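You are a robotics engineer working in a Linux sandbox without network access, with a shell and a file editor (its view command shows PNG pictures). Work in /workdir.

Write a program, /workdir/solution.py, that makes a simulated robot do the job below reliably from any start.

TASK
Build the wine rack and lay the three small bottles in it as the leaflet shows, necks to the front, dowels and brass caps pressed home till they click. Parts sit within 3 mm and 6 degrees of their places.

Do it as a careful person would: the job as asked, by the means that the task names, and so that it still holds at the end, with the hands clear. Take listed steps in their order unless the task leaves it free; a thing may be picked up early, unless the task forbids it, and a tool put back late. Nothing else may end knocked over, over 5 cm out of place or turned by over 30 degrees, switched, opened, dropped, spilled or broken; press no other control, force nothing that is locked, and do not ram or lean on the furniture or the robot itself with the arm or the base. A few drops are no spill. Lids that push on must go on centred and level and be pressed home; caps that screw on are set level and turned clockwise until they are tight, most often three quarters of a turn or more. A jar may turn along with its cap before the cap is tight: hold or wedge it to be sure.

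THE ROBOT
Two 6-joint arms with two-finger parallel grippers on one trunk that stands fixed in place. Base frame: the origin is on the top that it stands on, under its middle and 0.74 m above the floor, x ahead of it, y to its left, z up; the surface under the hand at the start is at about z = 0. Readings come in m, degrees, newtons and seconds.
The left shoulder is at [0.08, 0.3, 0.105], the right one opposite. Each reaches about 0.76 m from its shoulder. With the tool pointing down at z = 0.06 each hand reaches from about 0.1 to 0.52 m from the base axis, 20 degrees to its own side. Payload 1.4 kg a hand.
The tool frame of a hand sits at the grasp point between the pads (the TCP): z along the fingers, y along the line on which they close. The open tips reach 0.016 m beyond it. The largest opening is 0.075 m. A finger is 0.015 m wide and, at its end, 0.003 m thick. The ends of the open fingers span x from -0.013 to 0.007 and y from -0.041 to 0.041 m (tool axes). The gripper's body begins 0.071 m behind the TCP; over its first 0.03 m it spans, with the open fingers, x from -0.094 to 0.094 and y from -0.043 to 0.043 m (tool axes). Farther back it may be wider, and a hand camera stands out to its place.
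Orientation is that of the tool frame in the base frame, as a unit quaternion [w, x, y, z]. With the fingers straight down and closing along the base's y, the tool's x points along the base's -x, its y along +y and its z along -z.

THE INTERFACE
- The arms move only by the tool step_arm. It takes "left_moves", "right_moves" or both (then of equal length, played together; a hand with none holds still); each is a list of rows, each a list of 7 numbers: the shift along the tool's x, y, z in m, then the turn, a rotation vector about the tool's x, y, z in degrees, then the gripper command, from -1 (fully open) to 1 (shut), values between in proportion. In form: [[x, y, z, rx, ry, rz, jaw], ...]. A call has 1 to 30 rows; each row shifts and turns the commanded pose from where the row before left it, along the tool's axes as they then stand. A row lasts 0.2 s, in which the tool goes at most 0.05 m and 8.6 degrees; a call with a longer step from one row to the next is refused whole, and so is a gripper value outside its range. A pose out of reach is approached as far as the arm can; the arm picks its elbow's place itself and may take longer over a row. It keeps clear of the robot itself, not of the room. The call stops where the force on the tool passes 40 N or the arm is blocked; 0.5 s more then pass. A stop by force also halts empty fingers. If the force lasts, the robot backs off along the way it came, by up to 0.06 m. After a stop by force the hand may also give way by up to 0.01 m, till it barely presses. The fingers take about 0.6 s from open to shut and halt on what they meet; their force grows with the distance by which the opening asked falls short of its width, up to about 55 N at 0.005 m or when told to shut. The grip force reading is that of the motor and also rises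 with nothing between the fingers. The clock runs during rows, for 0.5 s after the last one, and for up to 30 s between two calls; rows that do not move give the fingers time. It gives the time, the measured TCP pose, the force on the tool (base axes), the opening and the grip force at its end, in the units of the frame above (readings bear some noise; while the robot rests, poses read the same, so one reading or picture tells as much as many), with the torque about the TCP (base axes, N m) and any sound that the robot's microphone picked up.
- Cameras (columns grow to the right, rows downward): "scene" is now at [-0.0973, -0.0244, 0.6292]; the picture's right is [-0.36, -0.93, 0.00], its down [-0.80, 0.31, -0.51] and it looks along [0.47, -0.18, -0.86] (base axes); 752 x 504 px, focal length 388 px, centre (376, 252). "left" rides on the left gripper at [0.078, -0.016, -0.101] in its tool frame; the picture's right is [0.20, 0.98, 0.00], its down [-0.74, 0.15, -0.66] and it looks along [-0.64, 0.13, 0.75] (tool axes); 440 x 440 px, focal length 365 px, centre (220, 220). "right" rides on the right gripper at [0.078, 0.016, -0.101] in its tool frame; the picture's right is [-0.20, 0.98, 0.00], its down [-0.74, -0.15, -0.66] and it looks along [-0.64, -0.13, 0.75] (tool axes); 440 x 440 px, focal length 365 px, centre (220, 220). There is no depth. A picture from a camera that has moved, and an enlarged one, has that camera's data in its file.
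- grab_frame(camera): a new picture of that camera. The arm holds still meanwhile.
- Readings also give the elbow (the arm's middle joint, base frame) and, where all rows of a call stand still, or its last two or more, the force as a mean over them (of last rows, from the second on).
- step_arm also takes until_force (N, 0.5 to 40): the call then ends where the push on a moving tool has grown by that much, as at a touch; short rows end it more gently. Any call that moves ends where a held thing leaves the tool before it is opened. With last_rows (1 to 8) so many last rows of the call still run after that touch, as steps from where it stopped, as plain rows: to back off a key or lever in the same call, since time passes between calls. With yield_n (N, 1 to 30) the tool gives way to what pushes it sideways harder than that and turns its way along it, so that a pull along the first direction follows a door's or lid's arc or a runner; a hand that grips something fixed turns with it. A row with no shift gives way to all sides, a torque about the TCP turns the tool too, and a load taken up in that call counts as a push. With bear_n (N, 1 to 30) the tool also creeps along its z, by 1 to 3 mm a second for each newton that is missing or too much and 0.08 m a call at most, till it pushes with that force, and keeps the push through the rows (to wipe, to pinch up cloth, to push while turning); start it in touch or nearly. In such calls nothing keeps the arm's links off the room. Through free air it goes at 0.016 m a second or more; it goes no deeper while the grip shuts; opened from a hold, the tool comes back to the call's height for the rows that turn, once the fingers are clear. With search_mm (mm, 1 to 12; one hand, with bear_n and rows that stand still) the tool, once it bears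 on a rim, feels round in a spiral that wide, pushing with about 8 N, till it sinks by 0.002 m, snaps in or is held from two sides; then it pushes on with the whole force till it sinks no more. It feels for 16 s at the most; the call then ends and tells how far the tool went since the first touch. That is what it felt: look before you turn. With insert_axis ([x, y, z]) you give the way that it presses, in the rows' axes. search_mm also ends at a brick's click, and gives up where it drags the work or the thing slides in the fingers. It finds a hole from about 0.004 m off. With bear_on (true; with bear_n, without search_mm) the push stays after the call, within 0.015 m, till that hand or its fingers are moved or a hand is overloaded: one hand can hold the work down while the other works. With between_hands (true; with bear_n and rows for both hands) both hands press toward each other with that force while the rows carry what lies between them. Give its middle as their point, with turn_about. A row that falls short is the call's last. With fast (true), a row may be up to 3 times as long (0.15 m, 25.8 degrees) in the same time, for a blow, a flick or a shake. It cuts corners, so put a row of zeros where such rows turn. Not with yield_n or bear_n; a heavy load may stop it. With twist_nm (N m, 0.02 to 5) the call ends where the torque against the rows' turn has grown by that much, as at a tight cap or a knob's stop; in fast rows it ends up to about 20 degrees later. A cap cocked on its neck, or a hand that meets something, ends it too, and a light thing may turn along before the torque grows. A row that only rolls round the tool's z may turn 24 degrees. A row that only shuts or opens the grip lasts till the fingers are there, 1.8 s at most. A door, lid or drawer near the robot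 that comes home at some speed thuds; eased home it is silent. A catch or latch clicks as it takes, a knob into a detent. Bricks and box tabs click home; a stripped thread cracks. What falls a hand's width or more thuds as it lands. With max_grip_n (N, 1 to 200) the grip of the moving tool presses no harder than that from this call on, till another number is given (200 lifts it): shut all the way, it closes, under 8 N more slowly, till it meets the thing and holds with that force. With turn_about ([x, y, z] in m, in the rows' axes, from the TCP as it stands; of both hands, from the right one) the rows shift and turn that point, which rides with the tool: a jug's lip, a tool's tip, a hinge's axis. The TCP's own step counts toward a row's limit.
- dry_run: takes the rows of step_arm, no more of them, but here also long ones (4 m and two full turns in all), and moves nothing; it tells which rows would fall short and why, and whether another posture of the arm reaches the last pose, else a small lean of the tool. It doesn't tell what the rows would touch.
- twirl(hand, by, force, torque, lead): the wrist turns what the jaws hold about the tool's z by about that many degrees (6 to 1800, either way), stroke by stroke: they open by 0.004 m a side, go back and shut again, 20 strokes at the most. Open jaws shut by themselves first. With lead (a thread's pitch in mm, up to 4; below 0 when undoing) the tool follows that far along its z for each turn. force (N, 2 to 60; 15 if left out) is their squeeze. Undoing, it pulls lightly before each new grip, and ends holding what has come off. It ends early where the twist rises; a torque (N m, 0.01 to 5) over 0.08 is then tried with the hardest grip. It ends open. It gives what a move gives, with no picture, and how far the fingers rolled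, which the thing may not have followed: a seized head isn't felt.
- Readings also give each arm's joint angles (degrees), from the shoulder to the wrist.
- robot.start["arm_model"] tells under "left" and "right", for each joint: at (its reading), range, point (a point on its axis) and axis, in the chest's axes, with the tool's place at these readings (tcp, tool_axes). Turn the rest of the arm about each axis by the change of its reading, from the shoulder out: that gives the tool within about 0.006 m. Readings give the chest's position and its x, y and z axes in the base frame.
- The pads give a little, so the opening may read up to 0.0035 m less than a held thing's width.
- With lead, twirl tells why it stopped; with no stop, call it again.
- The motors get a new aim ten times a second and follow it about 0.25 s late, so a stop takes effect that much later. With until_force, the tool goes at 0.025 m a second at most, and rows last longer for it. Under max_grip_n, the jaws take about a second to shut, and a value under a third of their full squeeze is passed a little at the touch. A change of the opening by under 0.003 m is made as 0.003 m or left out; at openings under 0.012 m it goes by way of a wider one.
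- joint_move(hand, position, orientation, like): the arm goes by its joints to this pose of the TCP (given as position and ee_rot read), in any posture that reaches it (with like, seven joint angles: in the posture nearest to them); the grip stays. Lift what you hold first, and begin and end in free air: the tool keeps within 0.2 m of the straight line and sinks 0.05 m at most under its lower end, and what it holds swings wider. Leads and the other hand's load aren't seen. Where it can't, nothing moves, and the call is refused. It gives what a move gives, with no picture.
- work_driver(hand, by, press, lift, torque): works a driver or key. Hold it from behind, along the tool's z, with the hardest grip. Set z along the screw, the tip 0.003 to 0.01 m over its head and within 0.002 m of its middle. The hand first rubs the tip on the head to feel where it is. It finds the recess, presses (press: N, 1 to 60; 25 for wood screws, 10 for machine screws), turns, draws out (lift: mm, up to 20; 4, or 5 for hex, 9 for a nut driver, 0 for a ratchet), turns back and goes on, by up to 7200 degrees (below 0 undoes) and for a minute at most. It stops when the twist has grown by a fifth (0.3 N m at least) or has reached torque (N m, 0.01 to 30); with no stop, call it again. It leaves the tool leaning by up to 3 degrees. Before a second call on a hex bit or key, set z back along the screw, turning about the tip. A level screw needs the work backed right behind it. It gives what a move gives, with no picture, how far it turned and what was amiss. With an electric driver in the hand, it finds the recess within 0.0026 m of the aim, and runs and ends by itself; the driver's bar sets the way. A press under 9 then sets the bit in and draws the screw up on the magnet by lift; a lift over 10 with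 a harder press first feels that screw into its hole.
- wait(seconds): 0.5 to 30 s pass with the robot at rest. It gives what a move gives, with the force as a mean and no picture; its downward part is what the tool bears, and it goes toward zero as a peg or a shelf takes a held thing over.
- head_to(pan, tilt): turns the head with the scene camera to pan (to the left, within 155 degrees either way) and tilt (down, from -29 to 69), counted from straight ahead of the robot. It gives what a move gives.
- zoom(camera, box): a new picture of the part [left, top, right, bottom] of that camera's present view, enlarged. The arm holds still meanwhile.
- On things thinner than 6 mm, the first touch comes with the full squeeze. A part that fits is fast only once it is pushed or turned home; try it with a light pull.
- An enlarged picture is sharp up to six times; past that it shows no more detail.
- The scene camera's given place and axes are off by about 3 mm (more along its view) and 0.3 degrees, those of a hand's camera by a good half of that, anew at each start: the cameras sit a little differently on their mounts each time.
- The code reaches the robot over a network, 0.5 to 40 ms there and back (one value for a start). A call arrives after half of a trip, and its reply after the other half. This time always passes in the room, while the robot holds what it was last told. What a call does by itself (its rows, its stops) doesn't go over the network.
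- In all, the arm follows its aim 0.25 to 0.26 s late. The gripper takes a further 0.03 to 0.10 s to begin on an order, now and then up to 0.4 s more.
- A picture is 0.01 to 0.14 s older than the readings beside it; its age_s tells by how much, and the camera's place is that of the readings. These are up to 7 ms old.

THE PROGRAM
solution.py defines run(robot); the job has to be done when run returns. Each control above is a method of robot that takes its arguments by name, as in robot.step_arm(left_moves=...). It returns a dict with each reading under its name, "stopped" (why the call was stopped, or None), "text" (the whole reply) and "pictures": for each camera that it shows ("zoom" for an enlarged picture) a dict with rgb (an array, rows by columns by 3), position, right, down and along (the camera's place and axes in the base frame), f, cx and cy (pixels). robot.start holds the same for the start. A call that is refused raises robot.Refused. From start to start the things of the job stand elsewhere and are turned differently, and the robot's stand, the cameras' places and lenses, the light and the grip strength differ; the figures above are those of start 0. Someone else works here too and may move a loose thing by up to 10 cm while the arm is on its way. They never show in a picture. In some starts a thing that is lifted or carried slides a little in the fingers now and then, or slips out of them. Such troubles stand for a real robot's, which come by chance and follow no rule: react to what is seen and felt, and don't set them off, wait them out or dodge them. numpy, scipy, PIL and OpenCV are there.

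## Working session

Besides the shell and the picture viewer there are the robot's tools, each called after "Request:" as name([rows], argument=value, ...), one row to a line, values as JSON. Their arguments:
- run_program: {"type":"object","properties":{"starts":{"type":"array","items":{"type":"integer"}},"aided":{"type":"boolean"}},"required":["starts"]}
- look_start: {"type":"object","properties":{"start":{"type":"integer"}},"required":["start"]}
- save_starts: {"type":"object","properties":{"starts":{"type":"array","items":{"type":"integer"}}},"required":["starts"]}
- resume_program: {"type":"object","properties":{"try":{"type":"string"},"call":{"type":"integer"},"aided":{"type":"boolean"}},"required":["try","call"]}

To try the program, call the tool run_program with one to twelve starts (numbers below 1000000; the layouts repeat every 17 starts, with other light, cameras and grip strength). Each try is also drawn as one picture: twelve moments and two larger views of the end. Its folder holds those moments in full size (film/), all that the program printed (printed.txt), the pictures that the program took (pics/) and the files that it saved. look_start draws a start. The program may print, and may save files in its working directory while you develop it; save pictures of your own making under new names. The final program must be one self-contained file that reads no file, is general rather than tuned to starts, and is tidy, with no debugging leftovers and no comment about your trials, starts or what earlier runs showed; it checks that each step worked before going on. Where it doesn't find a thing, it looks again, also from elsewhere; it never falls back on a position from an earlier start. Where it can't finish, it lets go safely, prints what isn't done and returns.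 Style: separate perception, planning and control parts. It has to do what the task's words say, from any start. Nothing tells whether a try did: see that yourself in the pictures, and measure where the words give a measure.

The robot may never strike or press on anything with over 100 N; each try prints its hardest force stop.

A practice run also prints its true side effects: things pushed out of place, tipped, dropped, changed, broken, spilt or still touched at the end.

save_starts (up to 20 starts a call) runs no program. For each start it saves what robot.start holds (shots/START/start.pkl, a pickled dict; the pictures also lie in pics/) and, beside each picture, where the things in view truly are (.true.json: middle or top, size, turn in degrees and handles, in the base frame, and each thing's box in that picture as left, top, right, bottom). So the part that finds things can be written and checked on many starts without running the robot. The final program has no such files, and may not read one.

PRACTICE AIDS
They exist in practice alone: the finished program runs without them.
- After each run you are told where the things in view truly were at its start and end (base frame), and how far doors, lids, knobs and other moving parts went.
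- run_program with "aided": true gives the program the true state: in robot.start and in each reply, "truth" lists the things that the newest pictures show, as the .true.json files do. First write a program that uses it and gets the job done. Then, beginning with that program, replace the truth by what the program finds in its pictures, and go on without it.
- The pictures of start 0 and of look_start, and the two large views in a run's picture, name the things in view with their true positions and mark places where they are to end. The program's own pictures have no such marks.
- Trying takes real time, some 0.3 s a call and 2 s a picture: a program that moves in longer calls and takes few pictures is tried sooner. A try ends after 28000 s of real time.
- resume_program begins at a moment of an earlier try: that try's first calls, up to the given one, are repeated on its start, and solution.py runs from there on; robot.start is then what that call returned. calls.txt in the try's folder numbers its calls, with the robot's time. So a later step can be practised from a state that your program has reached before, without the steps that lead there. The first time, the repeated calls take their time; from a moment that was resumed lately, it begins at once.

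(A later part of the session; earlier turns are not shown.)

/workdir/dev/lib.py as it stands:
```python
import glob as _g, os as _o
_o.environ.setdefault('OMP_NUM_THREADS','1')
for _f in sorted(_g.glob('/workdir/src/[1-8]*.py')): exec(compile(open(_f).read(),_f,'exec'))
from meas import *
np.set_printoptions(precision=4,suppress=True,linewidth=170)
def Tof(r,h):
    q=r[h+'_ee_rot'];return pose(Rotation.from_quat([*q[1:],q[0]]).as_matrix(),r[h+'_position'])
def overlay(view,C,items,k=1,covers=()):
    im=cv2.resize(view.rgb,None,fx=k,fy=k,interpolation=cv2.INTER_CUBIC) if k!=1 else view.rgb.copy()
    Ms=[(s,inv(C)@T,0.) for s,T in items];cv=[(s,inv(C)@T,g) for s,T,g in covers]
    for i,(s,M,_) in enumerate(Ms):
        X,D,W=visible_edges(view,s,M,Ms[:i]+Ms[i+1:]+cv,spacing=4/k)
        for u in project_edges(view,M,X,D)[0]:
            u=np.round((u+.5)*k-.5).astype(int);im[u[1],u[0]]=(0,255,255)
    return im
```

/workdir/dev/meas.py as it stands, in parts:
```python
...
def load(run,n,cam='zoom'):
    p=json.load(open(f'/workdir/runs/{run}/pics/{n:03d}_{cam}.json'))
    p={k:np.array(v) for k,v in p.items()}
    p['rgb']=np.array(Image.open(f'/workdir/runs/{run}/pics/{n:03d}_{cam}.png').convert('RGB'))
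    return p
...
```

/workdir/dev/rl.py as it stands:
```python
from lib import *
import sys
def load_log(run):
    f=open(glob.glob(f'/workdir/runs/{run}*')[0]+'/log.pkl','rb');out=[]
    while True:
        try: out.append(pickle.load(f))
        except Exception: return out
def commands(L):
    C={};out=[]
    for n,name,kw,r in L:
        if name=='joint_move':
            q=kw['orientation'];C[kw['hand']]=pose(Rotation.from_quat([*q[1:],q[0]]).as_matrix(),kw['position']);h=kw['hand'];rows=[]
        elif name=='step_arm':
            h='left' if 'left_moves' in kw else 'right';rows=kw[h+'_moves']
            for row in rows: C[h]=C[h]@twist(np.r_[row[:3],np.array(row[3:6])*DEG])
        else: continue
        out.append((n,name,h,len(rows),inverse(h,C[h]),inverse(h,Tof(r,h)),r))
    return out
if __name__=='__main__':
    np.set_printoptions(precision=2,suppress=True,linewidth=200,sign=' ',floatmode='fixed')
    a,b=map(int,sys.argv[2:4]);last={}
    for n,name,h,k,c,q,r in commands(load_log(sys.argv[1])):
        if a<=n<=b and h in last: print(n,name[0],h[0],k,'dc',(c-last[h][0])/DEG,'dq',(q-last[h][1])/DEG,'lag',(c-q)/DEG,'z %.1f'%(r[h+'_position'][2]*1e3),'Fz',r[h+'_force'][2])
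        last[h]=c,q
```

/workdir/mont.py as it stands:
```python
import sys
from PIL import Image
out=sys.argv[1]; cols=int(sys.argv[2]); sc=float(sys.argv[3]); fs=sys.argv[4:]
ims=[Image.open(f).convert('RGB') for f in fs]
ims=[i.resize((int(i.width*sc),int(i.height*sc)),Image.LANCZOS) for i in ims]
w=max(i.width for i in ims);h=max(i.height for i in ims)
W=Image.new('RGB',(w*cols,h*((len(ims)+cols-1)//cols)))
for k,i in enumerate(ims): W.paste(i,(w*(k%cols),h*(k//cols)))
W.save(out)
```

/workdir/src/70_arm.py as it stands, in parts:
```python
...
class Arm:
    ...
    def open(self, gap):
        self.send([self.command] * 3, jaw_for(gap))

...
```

View /workdir/runs/016_start7/film.png

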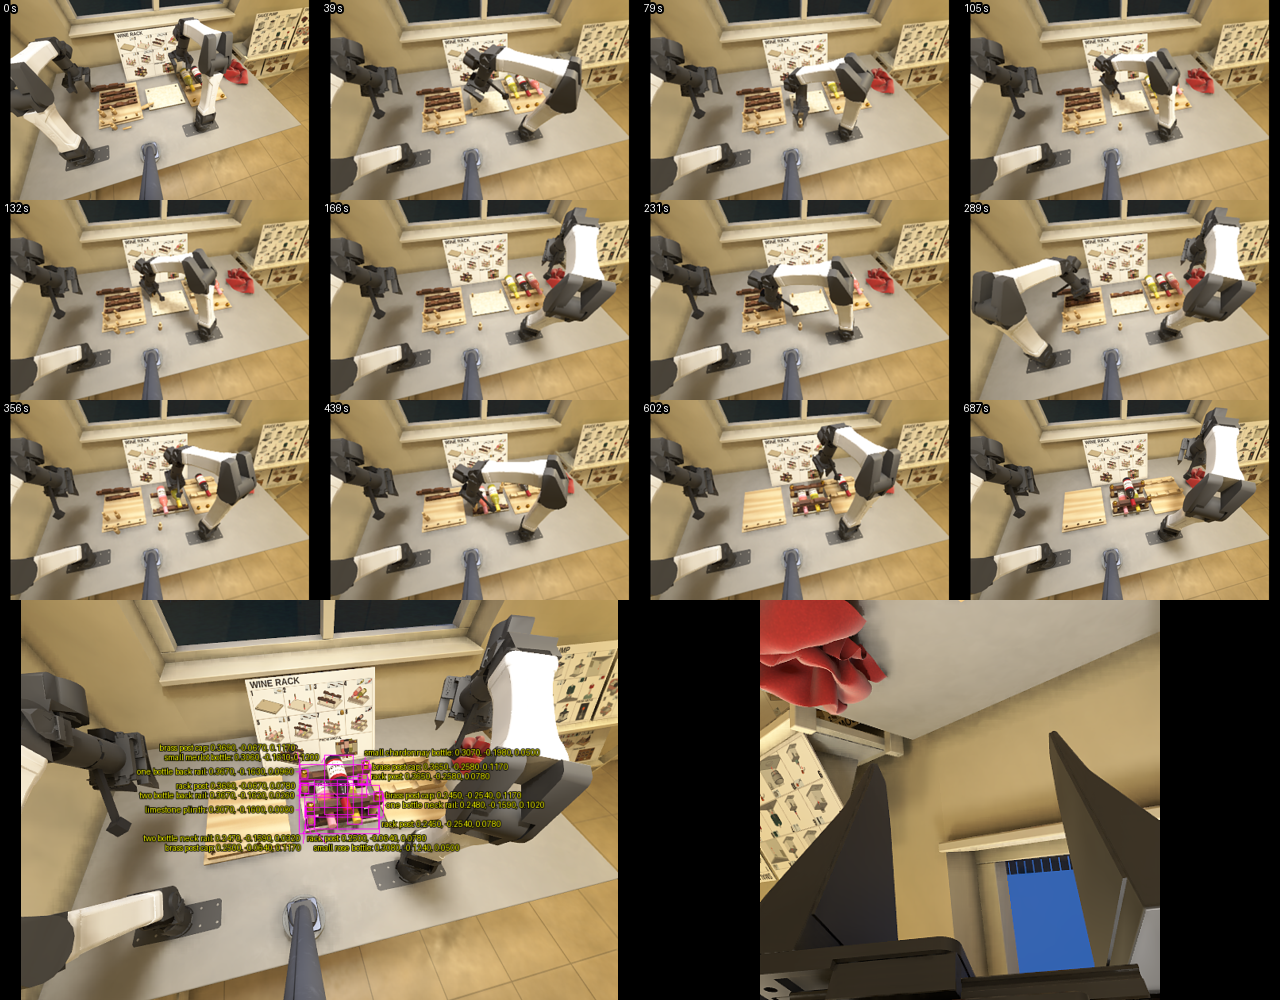

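```bash
cd /workdir; grep -vE "look|check_load" runs/016_start7/dev.txt | cut -c1-170 | sed -n '20,200p'
```

```text
90 125s     land: F [-1.3  0.   5.3] gap 10.4 dowel3 at [-93.9  59.9  13.4] ax [ 0.2 -0.6] 
91 127s     push: 3 F [-4.9 -3.6  4.3] gap 10.4 dowel3 at [-93.8  59.8  12.2] ax [ 0.1 -0.5] 
92 128s     push: 5 F [-5.9 -4.2  7.3] gap 10.4 dowel3 at [-93.7  59.5   8.9] ax [-0.1 -0.2] 
93 130s     !! heard: snap
93 130s     push: 11 F [-3.3 -1.8 11.9] gap 10.4 dowel3 at [-93.6  59.4   3.7] ax [-0.4  0.3] 
93 130s    seat: F [-3.3 -1.8 11.9] gap 10.4 dowel3 at [-93.6  59.4   3.7] ax [-0.4  0.3] 
97 134s   fit: dowel3 at [-94.8  59.4   4.2] ax [0.  0.4]  plinth err [2.6 0.8 0.1]
97 134s  == advance 1 cpu 22 
97 134s  grip dowel1[214 156  35] hold(right lean 14 x 0 z 37 slack 7 cost 1.3 head 75)
102 142s    close: F [ 4.9 13.3  1.6] gap 10.4 tool [214.1 157.1  47.7]
105 144s  fit right place(dowel 95 60)
108 149s   thread right place(dowel 95 60) 
112 151s     aim: off 0.5 F [-0.4  1.6  3.6] gap 10.4 dowel1 at [95.3 61.6 21.2] ax [ 0.3 -0.5] err [2.5 0.8 0.4]
113 154s     land: F [-0.4  1.1  6. ] gap 10.4 dowel1 at [95.1 60.7 12.5] ax [0.2 0.7] err [ 3.1  0.  -0.3]
114 155s     push: 5 F [ 0.5 -0.4 10.4] gap 10.4 dowel1 at [95.1 60.7  8.8] ax [0.3 0.4] err [3.  0.  0.1]
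115 156s     push: 11 F [-0.4 -0.2 15.9] gap 10.4 dowel1 at [95.4 60.   7.5] ax [0.2 0.5] err [ 2.3 -0.3 -0.2]
116 158s     !! heard: snap
116 158s     push: 17 F [-0.6 -0.3 17.6] gap 10.4 dowel1 at [95.4 59.7  3. ] ax [0.2 0.8] err [ 2.1 -0.3 -0.8]
116 158s    seat: F [-0.6 -0.3 17.6] gap 10.4 dowel1 at [95.4 59.7  3. ] ax [0.2 0.8] err [ 2.1 -0.3 -0.8]
120 162s   fit: dowel1 at [94.6 60.2  3.3] ax [0.6 0.6] err [ 2.6  0.4 -0.4] plinth err [2.6 0.7 0.1]
120 162s  == advance 2 cpu 24 
120 162s  grip dowel2[214 218  35] hold(left lean 14 x 0 z 37 slack 9 cost 0.6 head 0)
127 172s    close: F [ 1.  -0.6  4.8] gap 10.4 tool [213.4 219.1  47.5]
129 174s  fit left place(dowel -95 -60)
132 178s   thread left place(dowel -95 -60) 
137 182s     aim: off 0.6 F [-0.7 -1.5 -2.6] gap 10.4 dowel2 at [-92.8 -59.2  23. ] ax [-0.1  0.2] err [ 3.6  0.2 -0. ]
138 184s     land: F [-1.3 -1.2  6. ] gap 10.4 dowel2 at [-94.4 -59.7  11. ] ax [1.  0.8] err [ 2.4  0.3 -2. ]
139 186s     push: 5 F [ 3.8 -5.  11.2] gap 10.4 dowel2 at [-95.  -59.6   6.3] ax [0.7 0.5] err [ 2.4  0.  -1.7]
140 187s     !! heard: snap
140 187s     push: 11 F [ 2.  -2.1 12.9] gap 10.4 dowel2 at [-95.4 -59.7   1.2] ax [0.5 0.4] err [ 2.3  0.5 -2.8]
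140 187s    seat: F [ 2.  -2.1 12.9] gap 10.4 dowel2 at [-95.4 -59.7   1.2] ax [0.5 0.4] err [ 2.3  0.5 -2.8]
144 191s   fit: dowel2 at [-94.6 -59.3   2.7] ax [0.8 0.6] err [ 2.8 -0.5 -1.3] plinth err [2.5 0.8 0.2]
144 191s  == advance 3 cpu 25 
144 191s  grip dowel0[160  99   5] hold(left lean 64 x -11 z 38 slack 9 cost 1.0 head -88)
149 199s    close: F [1.  0.8 4.5] gap 10.4 tool [160.   85.1  17.6]
151 201s  put_down left 
162 216s  == advance 3 cpu 28 
162 216s  grip dowel0[255  33  33] hold(right lean 14 x 0 z 37 slack 9 cost 0.2 head 59)
170 229s    close: F [-0.8  0.1  2.4] gap 10.4 tool [255.2  33.6  45.2]
172 230s  fit right place(dowel 95 -60)
175 234s   thread right place(dowel 95 -60) 
183 241s     aim: off 0.8 F [ 0.9 -2.3  3.3] gap 10.4 dowel0 at [ 94.8 -56.8  20.4] ax [-0.1  0.2] 
184 243s     land: F [ 0.4 -0.5  8.2] gap 10.4 dowel0 at [ 95.3 -59.4  12.1] ax [-0.5  2.1] 
185 244s     push: 5 F [ 2.5  1.5 11.9] gap 10.4 dowel0 at [ 95.4 -59.5   8.4] ax [-0.2  0.9] 
186 246s     !! heard: snap
186 246s     push: 11 F [ 0.6  0.8 11. ] gap 10.4 dowel0 at [ 95.7 -59.6   3.8] ax [-0.2  0.4] 
186 246s    seat: F [ 0.6  0.8 11. ] gap 10.4 dowel0 at [ 95.7 -59.6   3.8] ax [-0.2  0.4] 
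190 250s   fit: dowel0 at [ 95.2 -59.5   3.7] ax [-0.2 -0.1]  plinth err [2.4 0.8 0.3]
190 250s  == advance 4 cpu 29 
190 250s  grip low_back[315 126  19] hold(right lean 29 x 0 z 19 slack 9 cost 1.0 head 90)
195 258s    close: F [ 1.9 -0.1  4.3] gap 23.8 tool [314.5 126.2  27.7]
197 259s  fit right place(low back rail 0 60)
200 264s   thread right place(low back rail 0 60) 
207 269s     aim: off 0.6 F [ 0.8 -0.9  1.2] gap 23.8 low_back at [-0.  60.6 55. ] ax [0.2 0.4] yaw -0.1 err [2.9 0.5 0.4]
208 271s     land: F [ 0.6 -1.2  4. ] gap 23.8 low_back at [ 0.1 60.  44.2] ax [-0.2  1.8] yaw -0.1 err [2.5 0.4 0.6]
210 275s     push: 2 F [-2.1  0.3  3.8] gap 23.8 low_back at [ 0.5 60.5 16.8] ax [-0.2  0.1] yaw -0.1 err [2.9 1.  0.2]
210 275s    seat: F [-2.1  0.3  3.8] gap 23.8 low_back at [ 0.5 60.5 16.8] ax [-0.2  0.1] yaw -0.1 err [2.9 1.  0.2]
214 278s   fit: low_back at [ 0.4 60.4 16.4] ax [ 0.1 -0. ] yaw -0.0 err [ 2.8 -0.   0.7] plinth err [2.5 0.9 0.2]
214 278s  == advance 5 cpu 30 
214 278s  grip low_neck[364 126  25] hold(left lean 20 x 0 z 19 slack 9 cost 0.7 head -90)
223 294s    close: F [-0.8  2.5  3.8] gap 23.4 tool [364.  126.   27.3]
225 295s  fit left place(low neck rail 0 -60)
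228 299s   thread left place(low neck rail 0 -60) 
235 305s     aim: off 0.8 F [-6.7 11.  -2.8] gap 23.4 low_neck at [  0.  -60.2  49.8] ax [0.6 0.7] yaw -0.3 err [ 2.2 -0.7  0.9]
236 307s     land: F [ 1.8 -6.1  1.4] gap 23.4 low_neck at [  0.4 -60.1  46.8] ax [0.5 0.7] yaw -0.1 err [2.3 0.  1.9]
238 310s     push: 2 F [-2.   5.3  3.1] gap 23.4 low_neck at [ -0.5 -59.6  15.6] ax [-0.   0.1] yaw 0.1 err [ 2.8 -0.1 -0.2]
238 310s    seat: F [-2.   5.3  3.1] gap 23.4 low_neck at [ -0.5 -59.6  15.6] ax [-0.   0.1] yaw 0.1 err [ 2.8 -0.1 -0.2]
242 314s   fit: low_neck at [ -0.7 -59.9  16. ] ax [ 0.1 -0.3] yaw 0.1 err [2.4 0.1 0.1] plinth err [2.4 0.9 0.2]
242 314s  == advance 6 cpu 32 
242 314s  grip rose[ 376 -505   43] hold(right lean -78 x 7 z 72 slack 9 cost 0.3 head 0)
250 327s    close: F [0.5 0.  4.9] gap 51.5 tool [ 400.2 -505.    50.9]
252 328s  fit right place(rose -37 95)
255 333s   lay right place(rose -37 95) 
259 337s     aim: off 0.6 F [ 0.3 -1.3  0.2] gap 51.5 rose at [-36.5  94.7  52.9] ax [-0.2  0.2] err [1.9 0.9 0.4]
266 344s   fit: rose at [-36.6  94.6  49.7] ax [-0.1  0.2] err [0.9 0.9 0.2] plinth err [2.4 1.  0.2]
266 344s  == advance 7 cpu 33 
266 344s  grip chardonnay[ 376 -344   43] hold(right lean -78 x 7 z 72 slack 9 cost 0.1 head 0)
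271 351s    close: F [-0.7  1.4  3.3] gap 51.5 tool [ 399.3 -344.1   49.3]
273 353s  fit right place(chardonnay 37 95)
276 356s   lay right place(chardonnay 37 95) 
281 360s     aim: off 0.4 F [ 2.3 -0.8 -0.9] gap 51.5 chardonnay at [36.5 94.8 52.6] ax [ 0.2 -0.1] err [0.3 0.2 0.7]
288 368s   fit: chardonnay at [37.3 94.8 50.1] ax [-0.3  0.4] err [0.2 1.2 1.1] plinth err [ 2.5 -0.1  0.1]
288 368s  == advance 8 cpu 34 
288 368s  grip post3[150 -70  41] hold(right lean 14 x 0 z 45 slack 9 cost 0.8 head 75)
293 377s    close: F [-0.9  1.9  5.1] gap 22.3 tool [150.2 -69.2  44.2]
295 378s  fit right place(post -95 60)
298 382s   thread right place(post -95 60) 
304 386s     aim: off 0.4 F [7.  3.7 0.6] gap 22.3 post3 at [-95.7  61.2  56.1] ax [0.1 0.4] err [3.1 1.1 0.4]
305 388s     land: F [ 0.1 -0.7  3.8] gap 22.3 post3 at [-95.6  60.9  44.4] ax [-0.6  1.2] err [ 3.4  1.5 -0.4]
306 390s    seat: F [9.3 5.7 3.5] gap 22.3 post3 at [-95.   59.8  36.5] ax [-0.   0.3] err [ 3.6  1.5 -0.3]
310 394s   fit: post3 at [-94.6  59.5  36.1] ax [ 0.3 -0.2] err [ 2.  -0.1 -0.6] plinth err [ 2.5 -0.   0.2]
310 394s  == advance 9 cpu 36 
310 394s  grip post1[266 157  50] hold(right lean 25 x 0 z 45 slack 9 cost 0.9 head 59)
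316 402s    close: F [ -4.7 -13.    0. ] gap 22.7 tool [264.7 156.6  56.5]
318 404s  fit right place(post 95 60)
321 409s   thread right place(post 95 60) 
329 416s     aim: off 0.3 F [0.8 1.8 2.9] gap 22.7 post1 at [95.  61.3 56.7] ax [-0.  -0.3] err [2.8 0.6 0.2]
330 418s     land: F [1.3 2.1 4. ] gap 22.7 post1 at [96.  60.9 44.2] ax [-0.5  1.1] err [2.4 0.8 0.8]
331 419s    seat: F [6.6 3.  3.2] gap 22.7 post1 at [95.7 60.3 36.5] ax [-0.  -0.4] err [2.8 0.9 0. ]
335 423s   fit: post1 at [96.1 59.7 36.1] ax [ 0.2 -0.2] err [ 1.3  0.3 -0.4] plinth err [2.4 1.  0.2]
335 423s  == advance 10 cpu 37 
335 423s  grip post2[177 164  41] hold(right lean 14 x 0 z 45 slack 9 cost 0.7 head 74)
340 432s    close: F [ 3.  14.7  2.2] gap 22.3 tool [177.1 164.5  44.9]
342 434s  fit right place(post -95 -60)
345 437s   thread right place(post -95 -60) 
353 444s     aim: off 0.5 F [ 0.8 -0.6  3.2] gap 22.3 post2 at [-96.1 -59.4  57.1] ax [0.2 0.2] err [2.4 0.5 0.1]
354 446s     land: F [ 0.9 -0.2  3.1] gap 22.3 post2 at [-95.4 -59.6  45.4] ax [-0.8  0.8] err [2.7 1.5 0.5]
355 447s    seat: F [6.4 5.  3.4] gap 22.3 post2 at [-95.3 -59.5  36.8] ax [-0.   0.2] err [ 2.3  0.9 -0.1]
359 451s   fit: post2 at [-94.9 -59.4  36.8] ax [ 0.4 -0.2] err [ 2.2  0.2 -0.2] plinth err [2.5 1.  0.3]
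359 451s  == advance 11 cpu 39 
359 451s  grip post0[266 219  50] hold(right lean 35 x 0 z 45 slack 9 cost 1.5 head 60)
365 460s    close: F [ 4.7 10.6 -0.3] gap 22.3 tool [265.8 218.9  54.7]
367 462s  fit right place(post 95 -60)
370 466s   thread right place(post 95 -60) 
374 470s     aim: off 0.6 F [ 1.1 -1.4  3.5] gap 22.3 post0 at [ 94.7 -58.4  57.6] ax [ 0.3 -0.4] err [ 2.1 -0.3  0.8]
375 472s     land: F [ 1.5 -1.5  3.6] gap 22.3 post0 at [ 95.4 -60.2  44.4] ax [-0.9  1.9] err [ 3.  -0.2  0.5]
377 474s     push: 2 F [-1.6 -1.9  3.9] gap 22.3 post0 at [ 94.9 -60.5  36.6] ax [ 0.1 -0.2] err [ 2.3 -0.3 -0.2]
377 474s    seat: F [-1.6 -1.9  3.9] gap 22.3 post0 at [ 94.9 -60.5  36.6] ax [ 0.1 -0.2] err [ 2.3 -0.3 -0.2]
381 478s   fit: post0 at [ 94.7 -60.5  36.5] ax [-0.   0.5] err [ 1.7  1.  -0.4] plinth err [2.5 0.1 0.2]
381 478s  == advance 12 cpu 40 
381 478s  grip top_back[412 126  19] hold(right lean 29 x -34 z 19 slack 9 cost 1.3 head 90)
386 488s    close: F [-3.1 -5.   3.4] gap 23.8 tool [411.3  93.   28.3]
388 489s  fit right place(top back rail 0 60)
391 493s   thread right place(top back rail 0 60) 
394 495s     aim: off 0.6 F [7.3 1.8 3. ] gap 23.8 top_back at [  1.4  59.5 124.7] ax [-0.1  0.1] yaw 0.1 err [2.6 0.2 0. ]
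395 498s     land: F [1.6 0.6 2.7] gap 23.8 top_back at [  0.9  59.7 110.5] ax [-0.2  1.7] yaw 0.1 err [1.2 1.7 0.8]
397 501s     push: 2 F [-0.9 -0.1  2.4] gap 23.8 top_back at [ 1.  59.1 86.3] ax [-0.1  0.2] yaw 0.0 err [ 1.3  0.6 -0.3]
397 501s    seat: F [-0.9 -0.1  2.4] gap 23.8 top_back at [ 1.  59.1 86.3] ax [-0.1  0.2] yaw 0.0 err [ 1.3  0.6 -0.3]
401 504s   fit: top_back at [ 0.8 59.6 86.3] ax [-0.4 -0.1] yaw -0.0 err [2.  0.9 0.7] plinth err [2.7 1.  0.1]
401 504s  == advance 13 cpu 42 
401 504s  grip top_neck[468 189  25] hold(left lean 29 x -24 z 19 slack 9 cost 1.3 head -93)
409 519s    close: F [-8.6 -1.3 -0.3] gap 23.8 tool [469.1 211.9  27. ]
411 521s  fit left place(top neck rail 0 -60)
414 526s   thread left place(top neck rail 0 -60) 
420 530s     aim: off 0.9 F [ 3.2 -7.8  2.1] gap 23.8 top_neck at [  0.7 -60.2 118.5] ax [0.3 0.3] yaw -0.3 err [2.1 0.  1.4]
421 532s     land: F [ 3.6 -8.1  3.7] gap 23.8 top_neck at [  0.4 -59.9 112.3] ax [0.5 0.5] yaw -0.3 err [ 1.4 -0.7  0.2]
422 534s    seat: F [ 6.7 -9.4  3.6] gap 23.8 top_neck at [  0.6 -58.9  87.2] ax [-0.1  0.1] yaw -0.1 err [2.4 0.2 1. ]
426 538s   fit: top_neck at [  0.6 -59.5  86.1] ax [0.3 0.2] yaw -0.3 err [ 1.8  0.1 -0. ] plinth err [2.6 1.  0.1]
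426 538s  == advance 14 cpu 44 
426 538s  grip cap3[ 225 -332   19] hold(right lean 14 x 0 z 19 slack 9 cost 0.4 head -45)
434 550s    close: F [3.6 1.7 1.1] gap 19.8 tool [ 224.9 -331.4   28. ]
436 552s  fit right place(cap -95 60)
439 556s   thread right place(cap -95 60) 
447 563s     aim: off 0.9 F [4.5 4.8 1.5] gap 19.8 cap3 at [-94.3  59.2 121.6] ax [0.1 0.8] err [ 3.1  1.  -1.4]
448 565s     land: F [7.1 6.3 4.2] gap 19.8 cap3 at [-94.8  59.  111.9] ax [-0.2  1.5] err [ 3.2  0.6 -1.1]
449 566s     push: 5 F [ 6.1  3.4 12.3] gap 19.8 cap3 at [-94.9  60.3 106.2] ax [-0.2  1.1] err [ 3.4  0.6 -1.8]
450 568s     push: 11 F [ 4.2  1.7 16.3] gap 19.8 cap3 at [-94.7  60.3 105.4] ax [-0.2  1. ] err [ 3.4  0.4 -2.6]
451 570s     !! heard: snap
451 570s     push: 17 F [ 2.9  2.  19.8] gap 19.8 cap3 at [-94.5  60.6 104.2] ax [-0.3  0.9] err [ 3.6  0.2 -2.7]
451 570s    seat: F [ 2.9  2.  19.8] gap 19.8 cap3 at [-94.5  60.6 104.2] ax [-0.3  0.9] err [ 3.6  0.2 -2.7]
455 573s   fit: cap3 at [-94.7  59.9 104.8] ax [-0.1  0.5] err [ 2.9  0.4 -2.2] plinth err [2.7 0.  0.1]
455 573s  == advance 15 cpu 45 
455 573s  grip cap2[ 225 -394   19] hold(right lean 14 x 0 z 19 slack 9 cost 0.2 head -44)
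460 581s    close: F [1.5 1.6 3.8] gap 19.8 tool [ 225.2 -394.1   27.5]
462 583s  fit right place(cap 95 60)
465 586s   thread right place(cap 95 60) 
470 590s     aim: off 0.3 F [3.3 0.3 1.5] gap 19.8 cap2 at [ 96.8  60.4 123.8] ax [0.1 0. ] err [ 3.1  0.1 -1.6]
471 592s     land: F [0.9 0.7 4. ] gap 19.8 cap2 at [ 96.6  61.1 111. ] ax [-0.2  1.5] err [ 3.1  0.2 -1.4]
472 594s     push: 5 F [ 6.   0.7 11.4] gap 19.8 cap2 at [ 96.5  62.3 106.1] ax [-0.1  1. ] err [ 3.3  0.3 -1.3]
473 596s     push: 11 F [ 4.   1.  14.7] gap 19.8 cap2 at [ 96.6  61.7 105.6] ax [-0.   0.8] err [ 3.6  0.2 -1.8]
474 597s     !! heard: snap
474 597s     push: 17 F [ 2.6  1.3 19.5] gap 19.8 cap2 at [ 96.6  61.5 104.4] ax [-0.   0.7] err [ 2.4  0.2 -2. ]
474 597s    seat: F [ 2.6  1.3 19.5] gap 19.8 cap2 at [ 96.6  61.5 104.4] ax [-0.   0.7] err [ 2.4  0.2 -2. ]
478 601s   fit: cap2 at [ 96.7  61.2 104.5] ax [-0.9 -0.2] err [ 2.9  0.3 -1.9] plinth err [ 2.6 -0.   0.1]
478 601s  == advance 16 cpu 46 
478 601s  grip cap1[ 225 -456   19] hold(right lean 14 x 0 z 19 slack 9 cost 0.1 head -45)
483 608s    close: F [ 0.7 -1.1  5.8] gap 19.8 tool [ 225.6 -456.4   27.9]
485 610s  fit right place(cap -95 -60)
489 615s   thread right place(cap -95 -60) 
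494 619s     aim: off 0.5 F [6.  5.5 4.9] gap 19.4 cap1 at [-93.7 -59.7 126. ] ax [-1.1  0.7] 
495 621s     land: F [2.2 0.6 3.6] gap 19.4 cap1 at [-94.8 -59.3 109.8] ax [-2.7  1.9] 
496 623s     push: 5 F [ 2.8  4.4 10.5] gap 19.4 cap1 at [-96.3 -58.1 107.8] ax [-0.8  0.4] 
497 624s     push: 11 F [ 0.7  1.3 14.1] gap 19.4 cap1 at [-95.1 -59.1 106.6] ax [-0.7  0.3] 
498 626s     !! heard: snap
498 626s     push: 17 F [ 0.8  0.4 19.9] gap 19.4 cap1 at [-94.6 -59.1 105.8] ax [-0.5  0. ] 
498 626s    seat: F [ 0.8  0.4 19.9] gap 19.4 cap1 at [-94.6 -59.1 105.8] ax [-0.5  0. ] 
502 630s   fit: cap1 at [-95.1 -59.1 106. ] ax [ 0.6 -0.3]  plinth err [2.6 0.  0.2]
502 630s  == advance 17 cpu 48 
502 630s  grip cap0[ 209 -523   19] hold(right lean 14 x 0 z 19 slack 9 cost 0.0 head -59)
509 640s    close: F [ 0.8 -3.6  6.7] gap 19.8 tool [ 209.1 -523.5   27.3]
511 641s  fit right place(cap 95 -60)
```

```bash
cd /workdir; cat > dev/tr.sh <<'E'
#!/bin/bash
# tr.sh RUN [lines before] : what led to each trouble
grep -n -B${2:-8} -A1 -E '\*\*|Traceback' /workdir/runs/$1/dev.txt | cut -d- -f2- | sed -E 's/ +/ /g; s/cpu[0-9.]+ //' | cut -c1-${3:-170}
E
chmod +x dev/tr.sh; dev/tr.sh 016_start6 9; grep -A22 " drag" runs/016_start6/dev.txt | cut -c1-170
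```

```text
114 152s look right f364 n9 dowel1 0.89 d[ 1.3 -0.1 0.2]
114 152s fit: dowel1 at [ 94.7 -60.6 2.7] ax [-0.4 -0.8] err [ 0.6 -0.8 -1.6] plinth err [-0.1 -2.5 0. ]
114 152s == advance 3 cpu 23 merlot [-2.6 -3.8 -0.2] rose [-3.2 -3.9 -0.1] chardonnay [-2.2 -3.6 -0.1]
114 152s grip dowel3[214 216 35] hold(left lean 14 x 0 z 37 slack 9 cost 0.6 head 0)
119 161s look left f364 n11 
121 164s close: F [1.2 2.4 3.7] gap 10.5 tool [213.7 215.8 47.4]
123 166s look left f364 n10 dowel3 0.71 d[-0.2 0.5 -0.4]
123 166s check_load: inhand [-0.1 0.2 36.4] lean 15.6 roll 0.3 err [ 2.1 -2.2 -0.8]
123 166s fit left place(dowel 95 60)
83:125 171s ** Blocked the arm fell short
125 171s recover
-
223 276s look right f896 n4 plinth 0.91|dowel3 0.91
223 276s check_load: inhand [-0.5 0.3 39. ] lean 16.1 roll -0.1 err [ 1.3 -1.5 -1.2]
224 276s look scene f1918 n2 plinth 0.93|dowel1 0.88
226 278s aim: off 0.6 F [1.9 0.2 2.9] gap 10.5 dowel3 at [93.2 54.7 22.4] ax [0.6 1. ] err [ 1.4 -1.2 -1.6]
227 280s land: F [ 3.1 -1.3 10.4] gap 10.5 dowel3 at [97.3 58.7 14.4] ax [-1.4 -2.2] err [ 1.6 -1.3 -1.6]
228 282s push: 3 F [-0.6 -0.6 6.2] gap 10.5 dowel3 at [98. 58.4 14.4] ax [-1.6 -2.1] err [ 0.9 -1.2 -1.7]
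235 289s aim: off 1.5 F [-1.3 1. 2.6] gap 10.5 dowel3 at [93.1 58.1 21.7] ax [0.6 0.9] err [ 2. -2.5 -1.3]
236 291s land: F [1.2 2.4 9.8] gap 10.5 dowel3 at [94.8 62.1 14.3] ax [-1. -2.] err [ 1.5 -2.4 -1.7]
237 292s push: 3 F [ 1.9 -0.5 6.4] gap 10.5 dowel3 at [95.3 61.8 14. ] ax [-1.2 -2. ] err [ 1. -2.2 -2. ]
138:238 293s ** Missed the dowel does not go in
238 293s recover
-
347 418s look scene f1661 n8 bottle_board 0.59
350 422s look right f364 n6 
350 422s == advance 5 cpu 34 low_back [-0.8 -3.4 2.1] merlot [-2.7 -3.7 -0.1] rose [-3. -4. -0.1] chardonnay [-2.9 -3.3 0.5]
350 422s grip low_neck[362 122 25] hold(right lean 20 x 0 z 19 slack 9 cost 1.4 head 89)
353 425s look right f364 n8 
355 429s close: F [ 9.2 11.7 1.9] gap 23.5 tool [361.5 123.1 27.8]
356 431s !! stopped stopped in row 5 (right hand): the held thing left the tool; the commanded pose is now the measured one
356 431s recover
361 436s put_down right 
212:365 442s ** Missed the low neck rail slipped out
365 442s recover
323 389s  drag low_back[ 209 -172   26] hold(right lean 0 x 0 z 18 slack 9 cost 0.2 head 9) 
323 389s   grip low_back[ 209 -172   26] hold(right lean 0 x 0 z 18 slack 9 cost 0.2 head 9)
326 392s    look right f364 n6 cpu0.1 bottle_board 0.56
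329 396s     close: F [-3.8 -4.8 -0.1] gap 23.5 tool [ 208.2 -172.5   34. ]
330 398s    haul: miss [-1.8  3.   0.1] 1.6deg F [-14.9   0.8  -0.1] gap 23.5 tool [ 256.3 -194.6   33.9]
332 399s   look scene f1226 n13 cpu0.2 plinth 0.93 d[-2.1  2.7  0. ]|low_back 0.79 d[-1.5  2.7  0.1]|dowel1 0.87 d[-2.6  1.9 -0. ]|dowel2 0.90 d[-2.6  3.3  0. ]|dowel3 0.
333 402s    haul: miss [-7.1  2.4  0.4] 1.2deg F [-14.2   0.8  -1.6] gap 23.5 tool [ 308.4 -215.9   34.1]
335 403s   look scene f1320 n14 cpu0.2 
336 406s    haul: miss [ 4.5 -4.4  0.3] 0.2deg F [-6.7 -4.6  0.2] gap 23.8 tool [ 322.6 -201.7   34.2]
338 407s   look scene f1272 n13 cpu0.2 plinth 0.91 d[ 5.7 -0.2  0. ]|low_back 0.80 d[ 2.7 -2.1  0.3]|dowel1 0.89 d[ 6.2  5.8 -0. ]|dowel2 0.92 d[11.  -3.1  0. ]|dowel3 0.
339 410s    haul: miss [ 2.9 -0.7  0. ] -0.1deg F [-5.9 -4.1 -0.2] gap 23.8 tool [ 338.  -190.6   34.4]
341 411s   look scene f1405 n13 cpu0.2 dowel3 0.82 d[ 1.2 -0.5  0.3]
342 414s    haul: miss [ 0.2 -0.5 -0.1] -0.2deg F [-6.7 -5.3  0.6] gap 23.5 tool [ 351.7 -169.5   34.7]
344 415s   look scene f1852 n8 cpu0.2 bottle_board 0.49
345 417s    haul: miss [ 0.1 -1.  -0.5] 1.0deg F [-5.5 -4.1 -0.8] gap 23.8 tool [ 354.8 -153.6   35.5]
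347 418s   look scene f1661 n8 cpu0.2 bottle_board 0.59
350 422s   look right f364 n6 cpu0.1 
350 422s  == advance 5 cpu 34 low_back [-0.8 -3.4  2.1] merlot [-2.7 -3.7 -0.1] rose [-3.  -4.  -0.1] chardonnay [-2.9 -3.3  0.5]
350 422s  grip low_neck[362 122  25] hold(right lean 20 x 0 z 19 slack 9 cost 1.4 head 89)
353 425s   look right f364 n8 cpu0.1 
355 429s    close: F [ 9.2 11.7  1.9] gap 23.5 tool [361.5 123.1  27.8]
356 431s  !! stopped stopped in row 5 (right hand): the held thing left the tool; the commanded pose is now the measured one
356 431s  recover
```

```bash
cd /workdir; dev/tr.sh 016_start3 6; echo; cut -c1-200 runs/016_start10/dev.txt | head -32
```

```text
88 129s seat: F [ 0.5 -0.8 13.4] gap 10.4 dowel1 at [-94.8 60.1 3.7] ax [-0.1 0.1] 
92 132s look right f364 n7 
92 132s fit: dowel1 at [-95.1 59.9 3.8] ax [-0.6 0.3] plinth err [ 3. -0.4 0.1]
92 132s == advance 2 cpu 24 
92 132s grip dowel0[214 155 35] hold(right lean 14 x 0 z 37 slack 9 cost 1.0 head 74)
95 138s look right f364 n11 
66:98 141s ** Missed the fingers did not get down to the dowel
98 141s recover
102 146s survey
69:104 148s ** Blocked the arm fell short
104 148s recover
109 153s survey
72:111 155s ** Blocked the arm fell short
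111 155s recover

1 1s  survey
16 12s   look scene f1000 n0 cpu0.0 
17 31s   survey: lost ['leaflet', 'bottle board', 'plinth'] post3 [ 4.  -5.4 -1. ] post2 [ 4.5 -5.5 -1. ] post1 [ 4.2 -5.6 -1. ] post0 [ 5.9 -5.1 -1. ] low_back [ 4.1 -5.7  0. ] low_neck [ 4.3 -5.5  0
17 31s  calibrate
20 35s   look right f364 n9 cpu0.2 
23 38s   look right f364 n12 cpu0.1 
26 44s   look right f364 n7 cpu0.1 rose 0.29|chardonnay 0.34|merlot 0.35|dowel3 0.08
31 50s   look left f364 n11 cpu0.2 
34 54s   look left f364 n13 cpu0.2 
34 54s   calibrate: left off [ 0.1 -0.3 -0.1 -0.7  0.3  0.7] cam [-0.5  0.3 -2. ] right off [ 0.6 -0.1 -0.6 -1.7  0.8  1.5] cam [ 0.4 -0.1  0.5]
34 54s  == advance 0 cpu 17 post3 [ 4.1 -5.4 -0.9] post2 [ 4.7 -5.5 -1. ] post1 [ 4.5 -5.7 -1. ] post0 [ 5.4 -5.1 -0.9] low_back [ 4.3 -5.4 -0.1] low_neck [ 4.4 -5.4 -0.1] top_back [ 4.5 -5.3  0. ] to
34 54s  grip low_back[317 120  19] hold(left lean 29 x 0 z 19 slack 7 cost 1.1 head -89)
37 57s   look left f364 n9 cpu0.2 chardonnay 0.44
39 60s    close: F [2.9 0.4 5. ] gap 23.6 tool [316.9 118.3  28. ]
41 62s   look left f364 n9 cpu0.2 chardonnay 0.45|low_back 0.82
41 62s   check_load: inhand [ 1.2  0.  18.8] lean 30.1 roll 0.2 err [ 5.  -5.5 -0.2]
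41 62s  put_down left 
44 67s    look left f364 n7 cpu0.1 low_back 0.85 d[-0.  -1.3 -0.7]
44 67s    check_load: inhand [ 1.   0.1 21.4] lean 28.6 roll 0.2 err [ 4.2 -5.3 -0.6]
51 74s   look left f364 n7 cpu0.1 
51 74s  == advance 0 cpu 18 post3 [ 4.1 -5.4 -0.9] post2 [ 4.7 -5.5 -1. ] post1 [ 4.6 -5.7 -1. ] post0 [ 5.4 -5.1 -0.9] low_back [ 3.9 -5.6 -0. ] low_neck [ 4.5 -5.5 -0.1] top_back [ 4.6 -5.3 -0. ] to
51 74s  grip low_neck[366 120  25] hold(left lean 10 x 0 z 19 slack 9 cost 0.6 head -89)
54 80s   look left f364 n8 cpu0.1 
57 84s    close: F [-0.5 -1.3  4.4] gap 23.5 tool [366.  119.1  26.6]
59 85s   look left f364 n7 cpu0.1 low_neck 0.79 d[-0.8 -0.2 -0.4]
59 85s   check_load: inhand [ 0.8  0.1 17.8] lean 10.0 roll -0.0 err [ 4.4 -5.7  0.1]
59 85s  put_down left 
62 89s    look left f364 n6 cpu0.0 low_neck 0.77 d[ 0.2 -0.1  0.5]
62 89s    check_load: inhand [ 0.8  0.1 17.9] lean 9.9 roll -0.1 err [ 4.4 -5.3 -0.2]
68 96s   look left f364 n6 cpu0.1 
68 96s  == advance 0 cpu 19 post3 [ 4.1 -5.4 -0.9] post2 [ 4.6 -5.5 -1. ] post1 [ 4.4 -5.8 -1. ] post0 [ 5.5 -5.3 -0.9] low_back [ 4.1 -5.5  0. ] low_neck [ 4.  -4.8  0. ] top_back [ 4.8 -5.3 -0. ] to
68 96s  grip top_back[414 120  19] hold(left lean 10 x -34 z 19 slack 9 cost 0.8 head -89)
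```

```bash
cd /workdir; python mont.py pics/m.png 2 0.6 runs/016_start10/v016.jpg runs/016_start10/film/$(ls runs/016_start10/film | head -2 | tail -1) runs/016_start6/v353.jpg runs/016_start6/v364.jpg 2>&1 | tail -1; ls runs/016_start6/*.jpg | tail -5; ls runs/016_start10/film;  python - <<'E'
import pickle,re
for run,ns in (('016_start6',(125,)),('016_start3',(96,97,98,104,111))):
    f=open(f'/workdir/runs/{run}/log.pkl','rb')
    try:
        while 1:
            n,name,kw,s=pickle.load(f)
            if n in ns: print(run,n,name,[l for l in s['text'].splitlines() if 'reach' in l or 'angles' in l or 'force' in l and 'grip' not in l])
    except EOFError: pass
E
python dev/rl.py 016_start3 95 99
```

```text
FileNotFoundError: [Errno 2] No such file or directory: 'runs/016_start6/v364.jpg'
runs/016_start6/v344.jpg
runs/016_start6/v347.jpg
runs/016_start6/v350.jpg
runs/016_start6/v353.jpg
runs/016_start6/v389.jpg
00_0s.png
01_31s.png
02_44s.png
03_63s.png
04_75s.png
05_91s.png
06_103s.png
07_124s.png
08_139s.png
09_167s.png
10_178s.png
11_201s.png
016_start6 125 step_arm ['left_force: [-0.3, 15.5, -5.2]', 'left_joint angles: [84.6, 49.6, 0.0, 39.5, 77.6, 100.7, 34.1]', 'left hand out of reach, approached as far as the arm can: row 15 (row 15: the arm would meet the other arm; short by 0.011 m and 1.0 degrees)', 'right_force: [-0.4, 2.5, -4.2]', 'right_joint angles: [-30.3, -9.2, 0.0, 89.5, 65.4, 89.8, -0.5]']
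016_start3 96 step_arm ['left_force: [0.5, 0.5, 1.2]', 'left_joint angles: [-0.5, -20.7, 0.0, 101.1, 69.5, 90.1, 0.3]', 'right_force: [3.3, 12.4, 1.4]', 'right_joint angles: [69.3, 46.4, 0.0, 57.2, 65.3, 87.4, -1.2]']
016_start3 97 step_arm ['left_force: [0.7, 0.6, 1.6]', 'left_mean force: [1.13, 0.35, 1.73]', 'left_joint angles: [-0.5, -20.7, 0.0, 101.1, 69.5, 90.1, 0.3]', 'right_force: [3.1, 9.9, -0.5]', 'right_mean force: [3.12, 9.51, 0.54]', 'right_joint angles: [69.3, 46.4, 0.0, 57.2, 65.3, 87.4, -1.2]']
016_start3 98 step_arm ['left_force: [1.4, -1.0, 1.6]', 'left_joint angles: [-0.5, -20.7, 0.0, 101.1, 69.5, 90.1, 0.3]', 'right_force: [-4.1, -10.6, -2.7]', 'right_joint angles: [69.3, 46.6, 0.0, 57.0, 65.5, 87.9, -1.0]']
016_start3 104 step_arm ['left_force: [4.3, 1.4, 6.1]', 'left_joint angles: [0.2, -17.6, 0.0, 93.3, 75.4, 89.9, 0.1]', 'left hand out of reach, approached as far as the arm can: row 2 (row 2: the arm would meet the other arm; short by 0.014 m and 0.0 degrees)', 'right_force: [-5.8, -14.9, -5.2]', 'right_joint angles: [69.3, 48.1, 0.0, 43.4, 77.2, 87.8, -1.2]']
016_start3 111 step_arm ['left_force: [2.9, 0.6, 5.8]', 'left_joint angles: [0.1, -17.0, 0.0, 91.7, 76.4, 89.9, 0.1]', 'left hand out of reach, approached as far as the arm can: row 3 (row 3: the arm would meet the other arm; short by 0.017 m and 0.0 degrees)', 'right_force: [-4.9, -14.6, -6.3]', 'right_joint angles: [69.4, 50.2, 0.0, 35.7, 82.7, 87.7, -1.2]']
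96 s r 7 dc [ -1.01  -5.22  16.89 -14.30   1.53   0.03] dq [ -0.54  -2.19  15.91 -13.28   0.37   0.15] lag [-0.33 -1.46 -0.17 -0.35  0.90  0.62] z 43.4 Fz 1.4
97 s r 1 dc [ 0.00  0.00  0.00  0.00  0.00  0.00] dq [-0.03 -0.01  0.01 -0.00 -0.01 -0.03] lag [-0.31 -1.46 -0.18 -0.35  0.90  0.65] z 43.4 Fz -0.5
98 s r 2 dc [-0.00  3.08 -2.62  2.25  0.39  0.00] dq [ 0.05  0.34 -0.51  0.40  0.56  0.15] lag [-0.36  1.29 -2.28  1.50  0.74  0.50] z 43.0 Fz -2.7
99 s l 2 dc [ 0.31  0.38 -0.64  0.95 -0.94 -0.97] dq [-0.10 -0.17  0.51 -0.23  0.18  0.32] lag [ 0.15  0.26 -0.70  0.32 -0.22 -0.36] z 222.0 Fz -5.0
```

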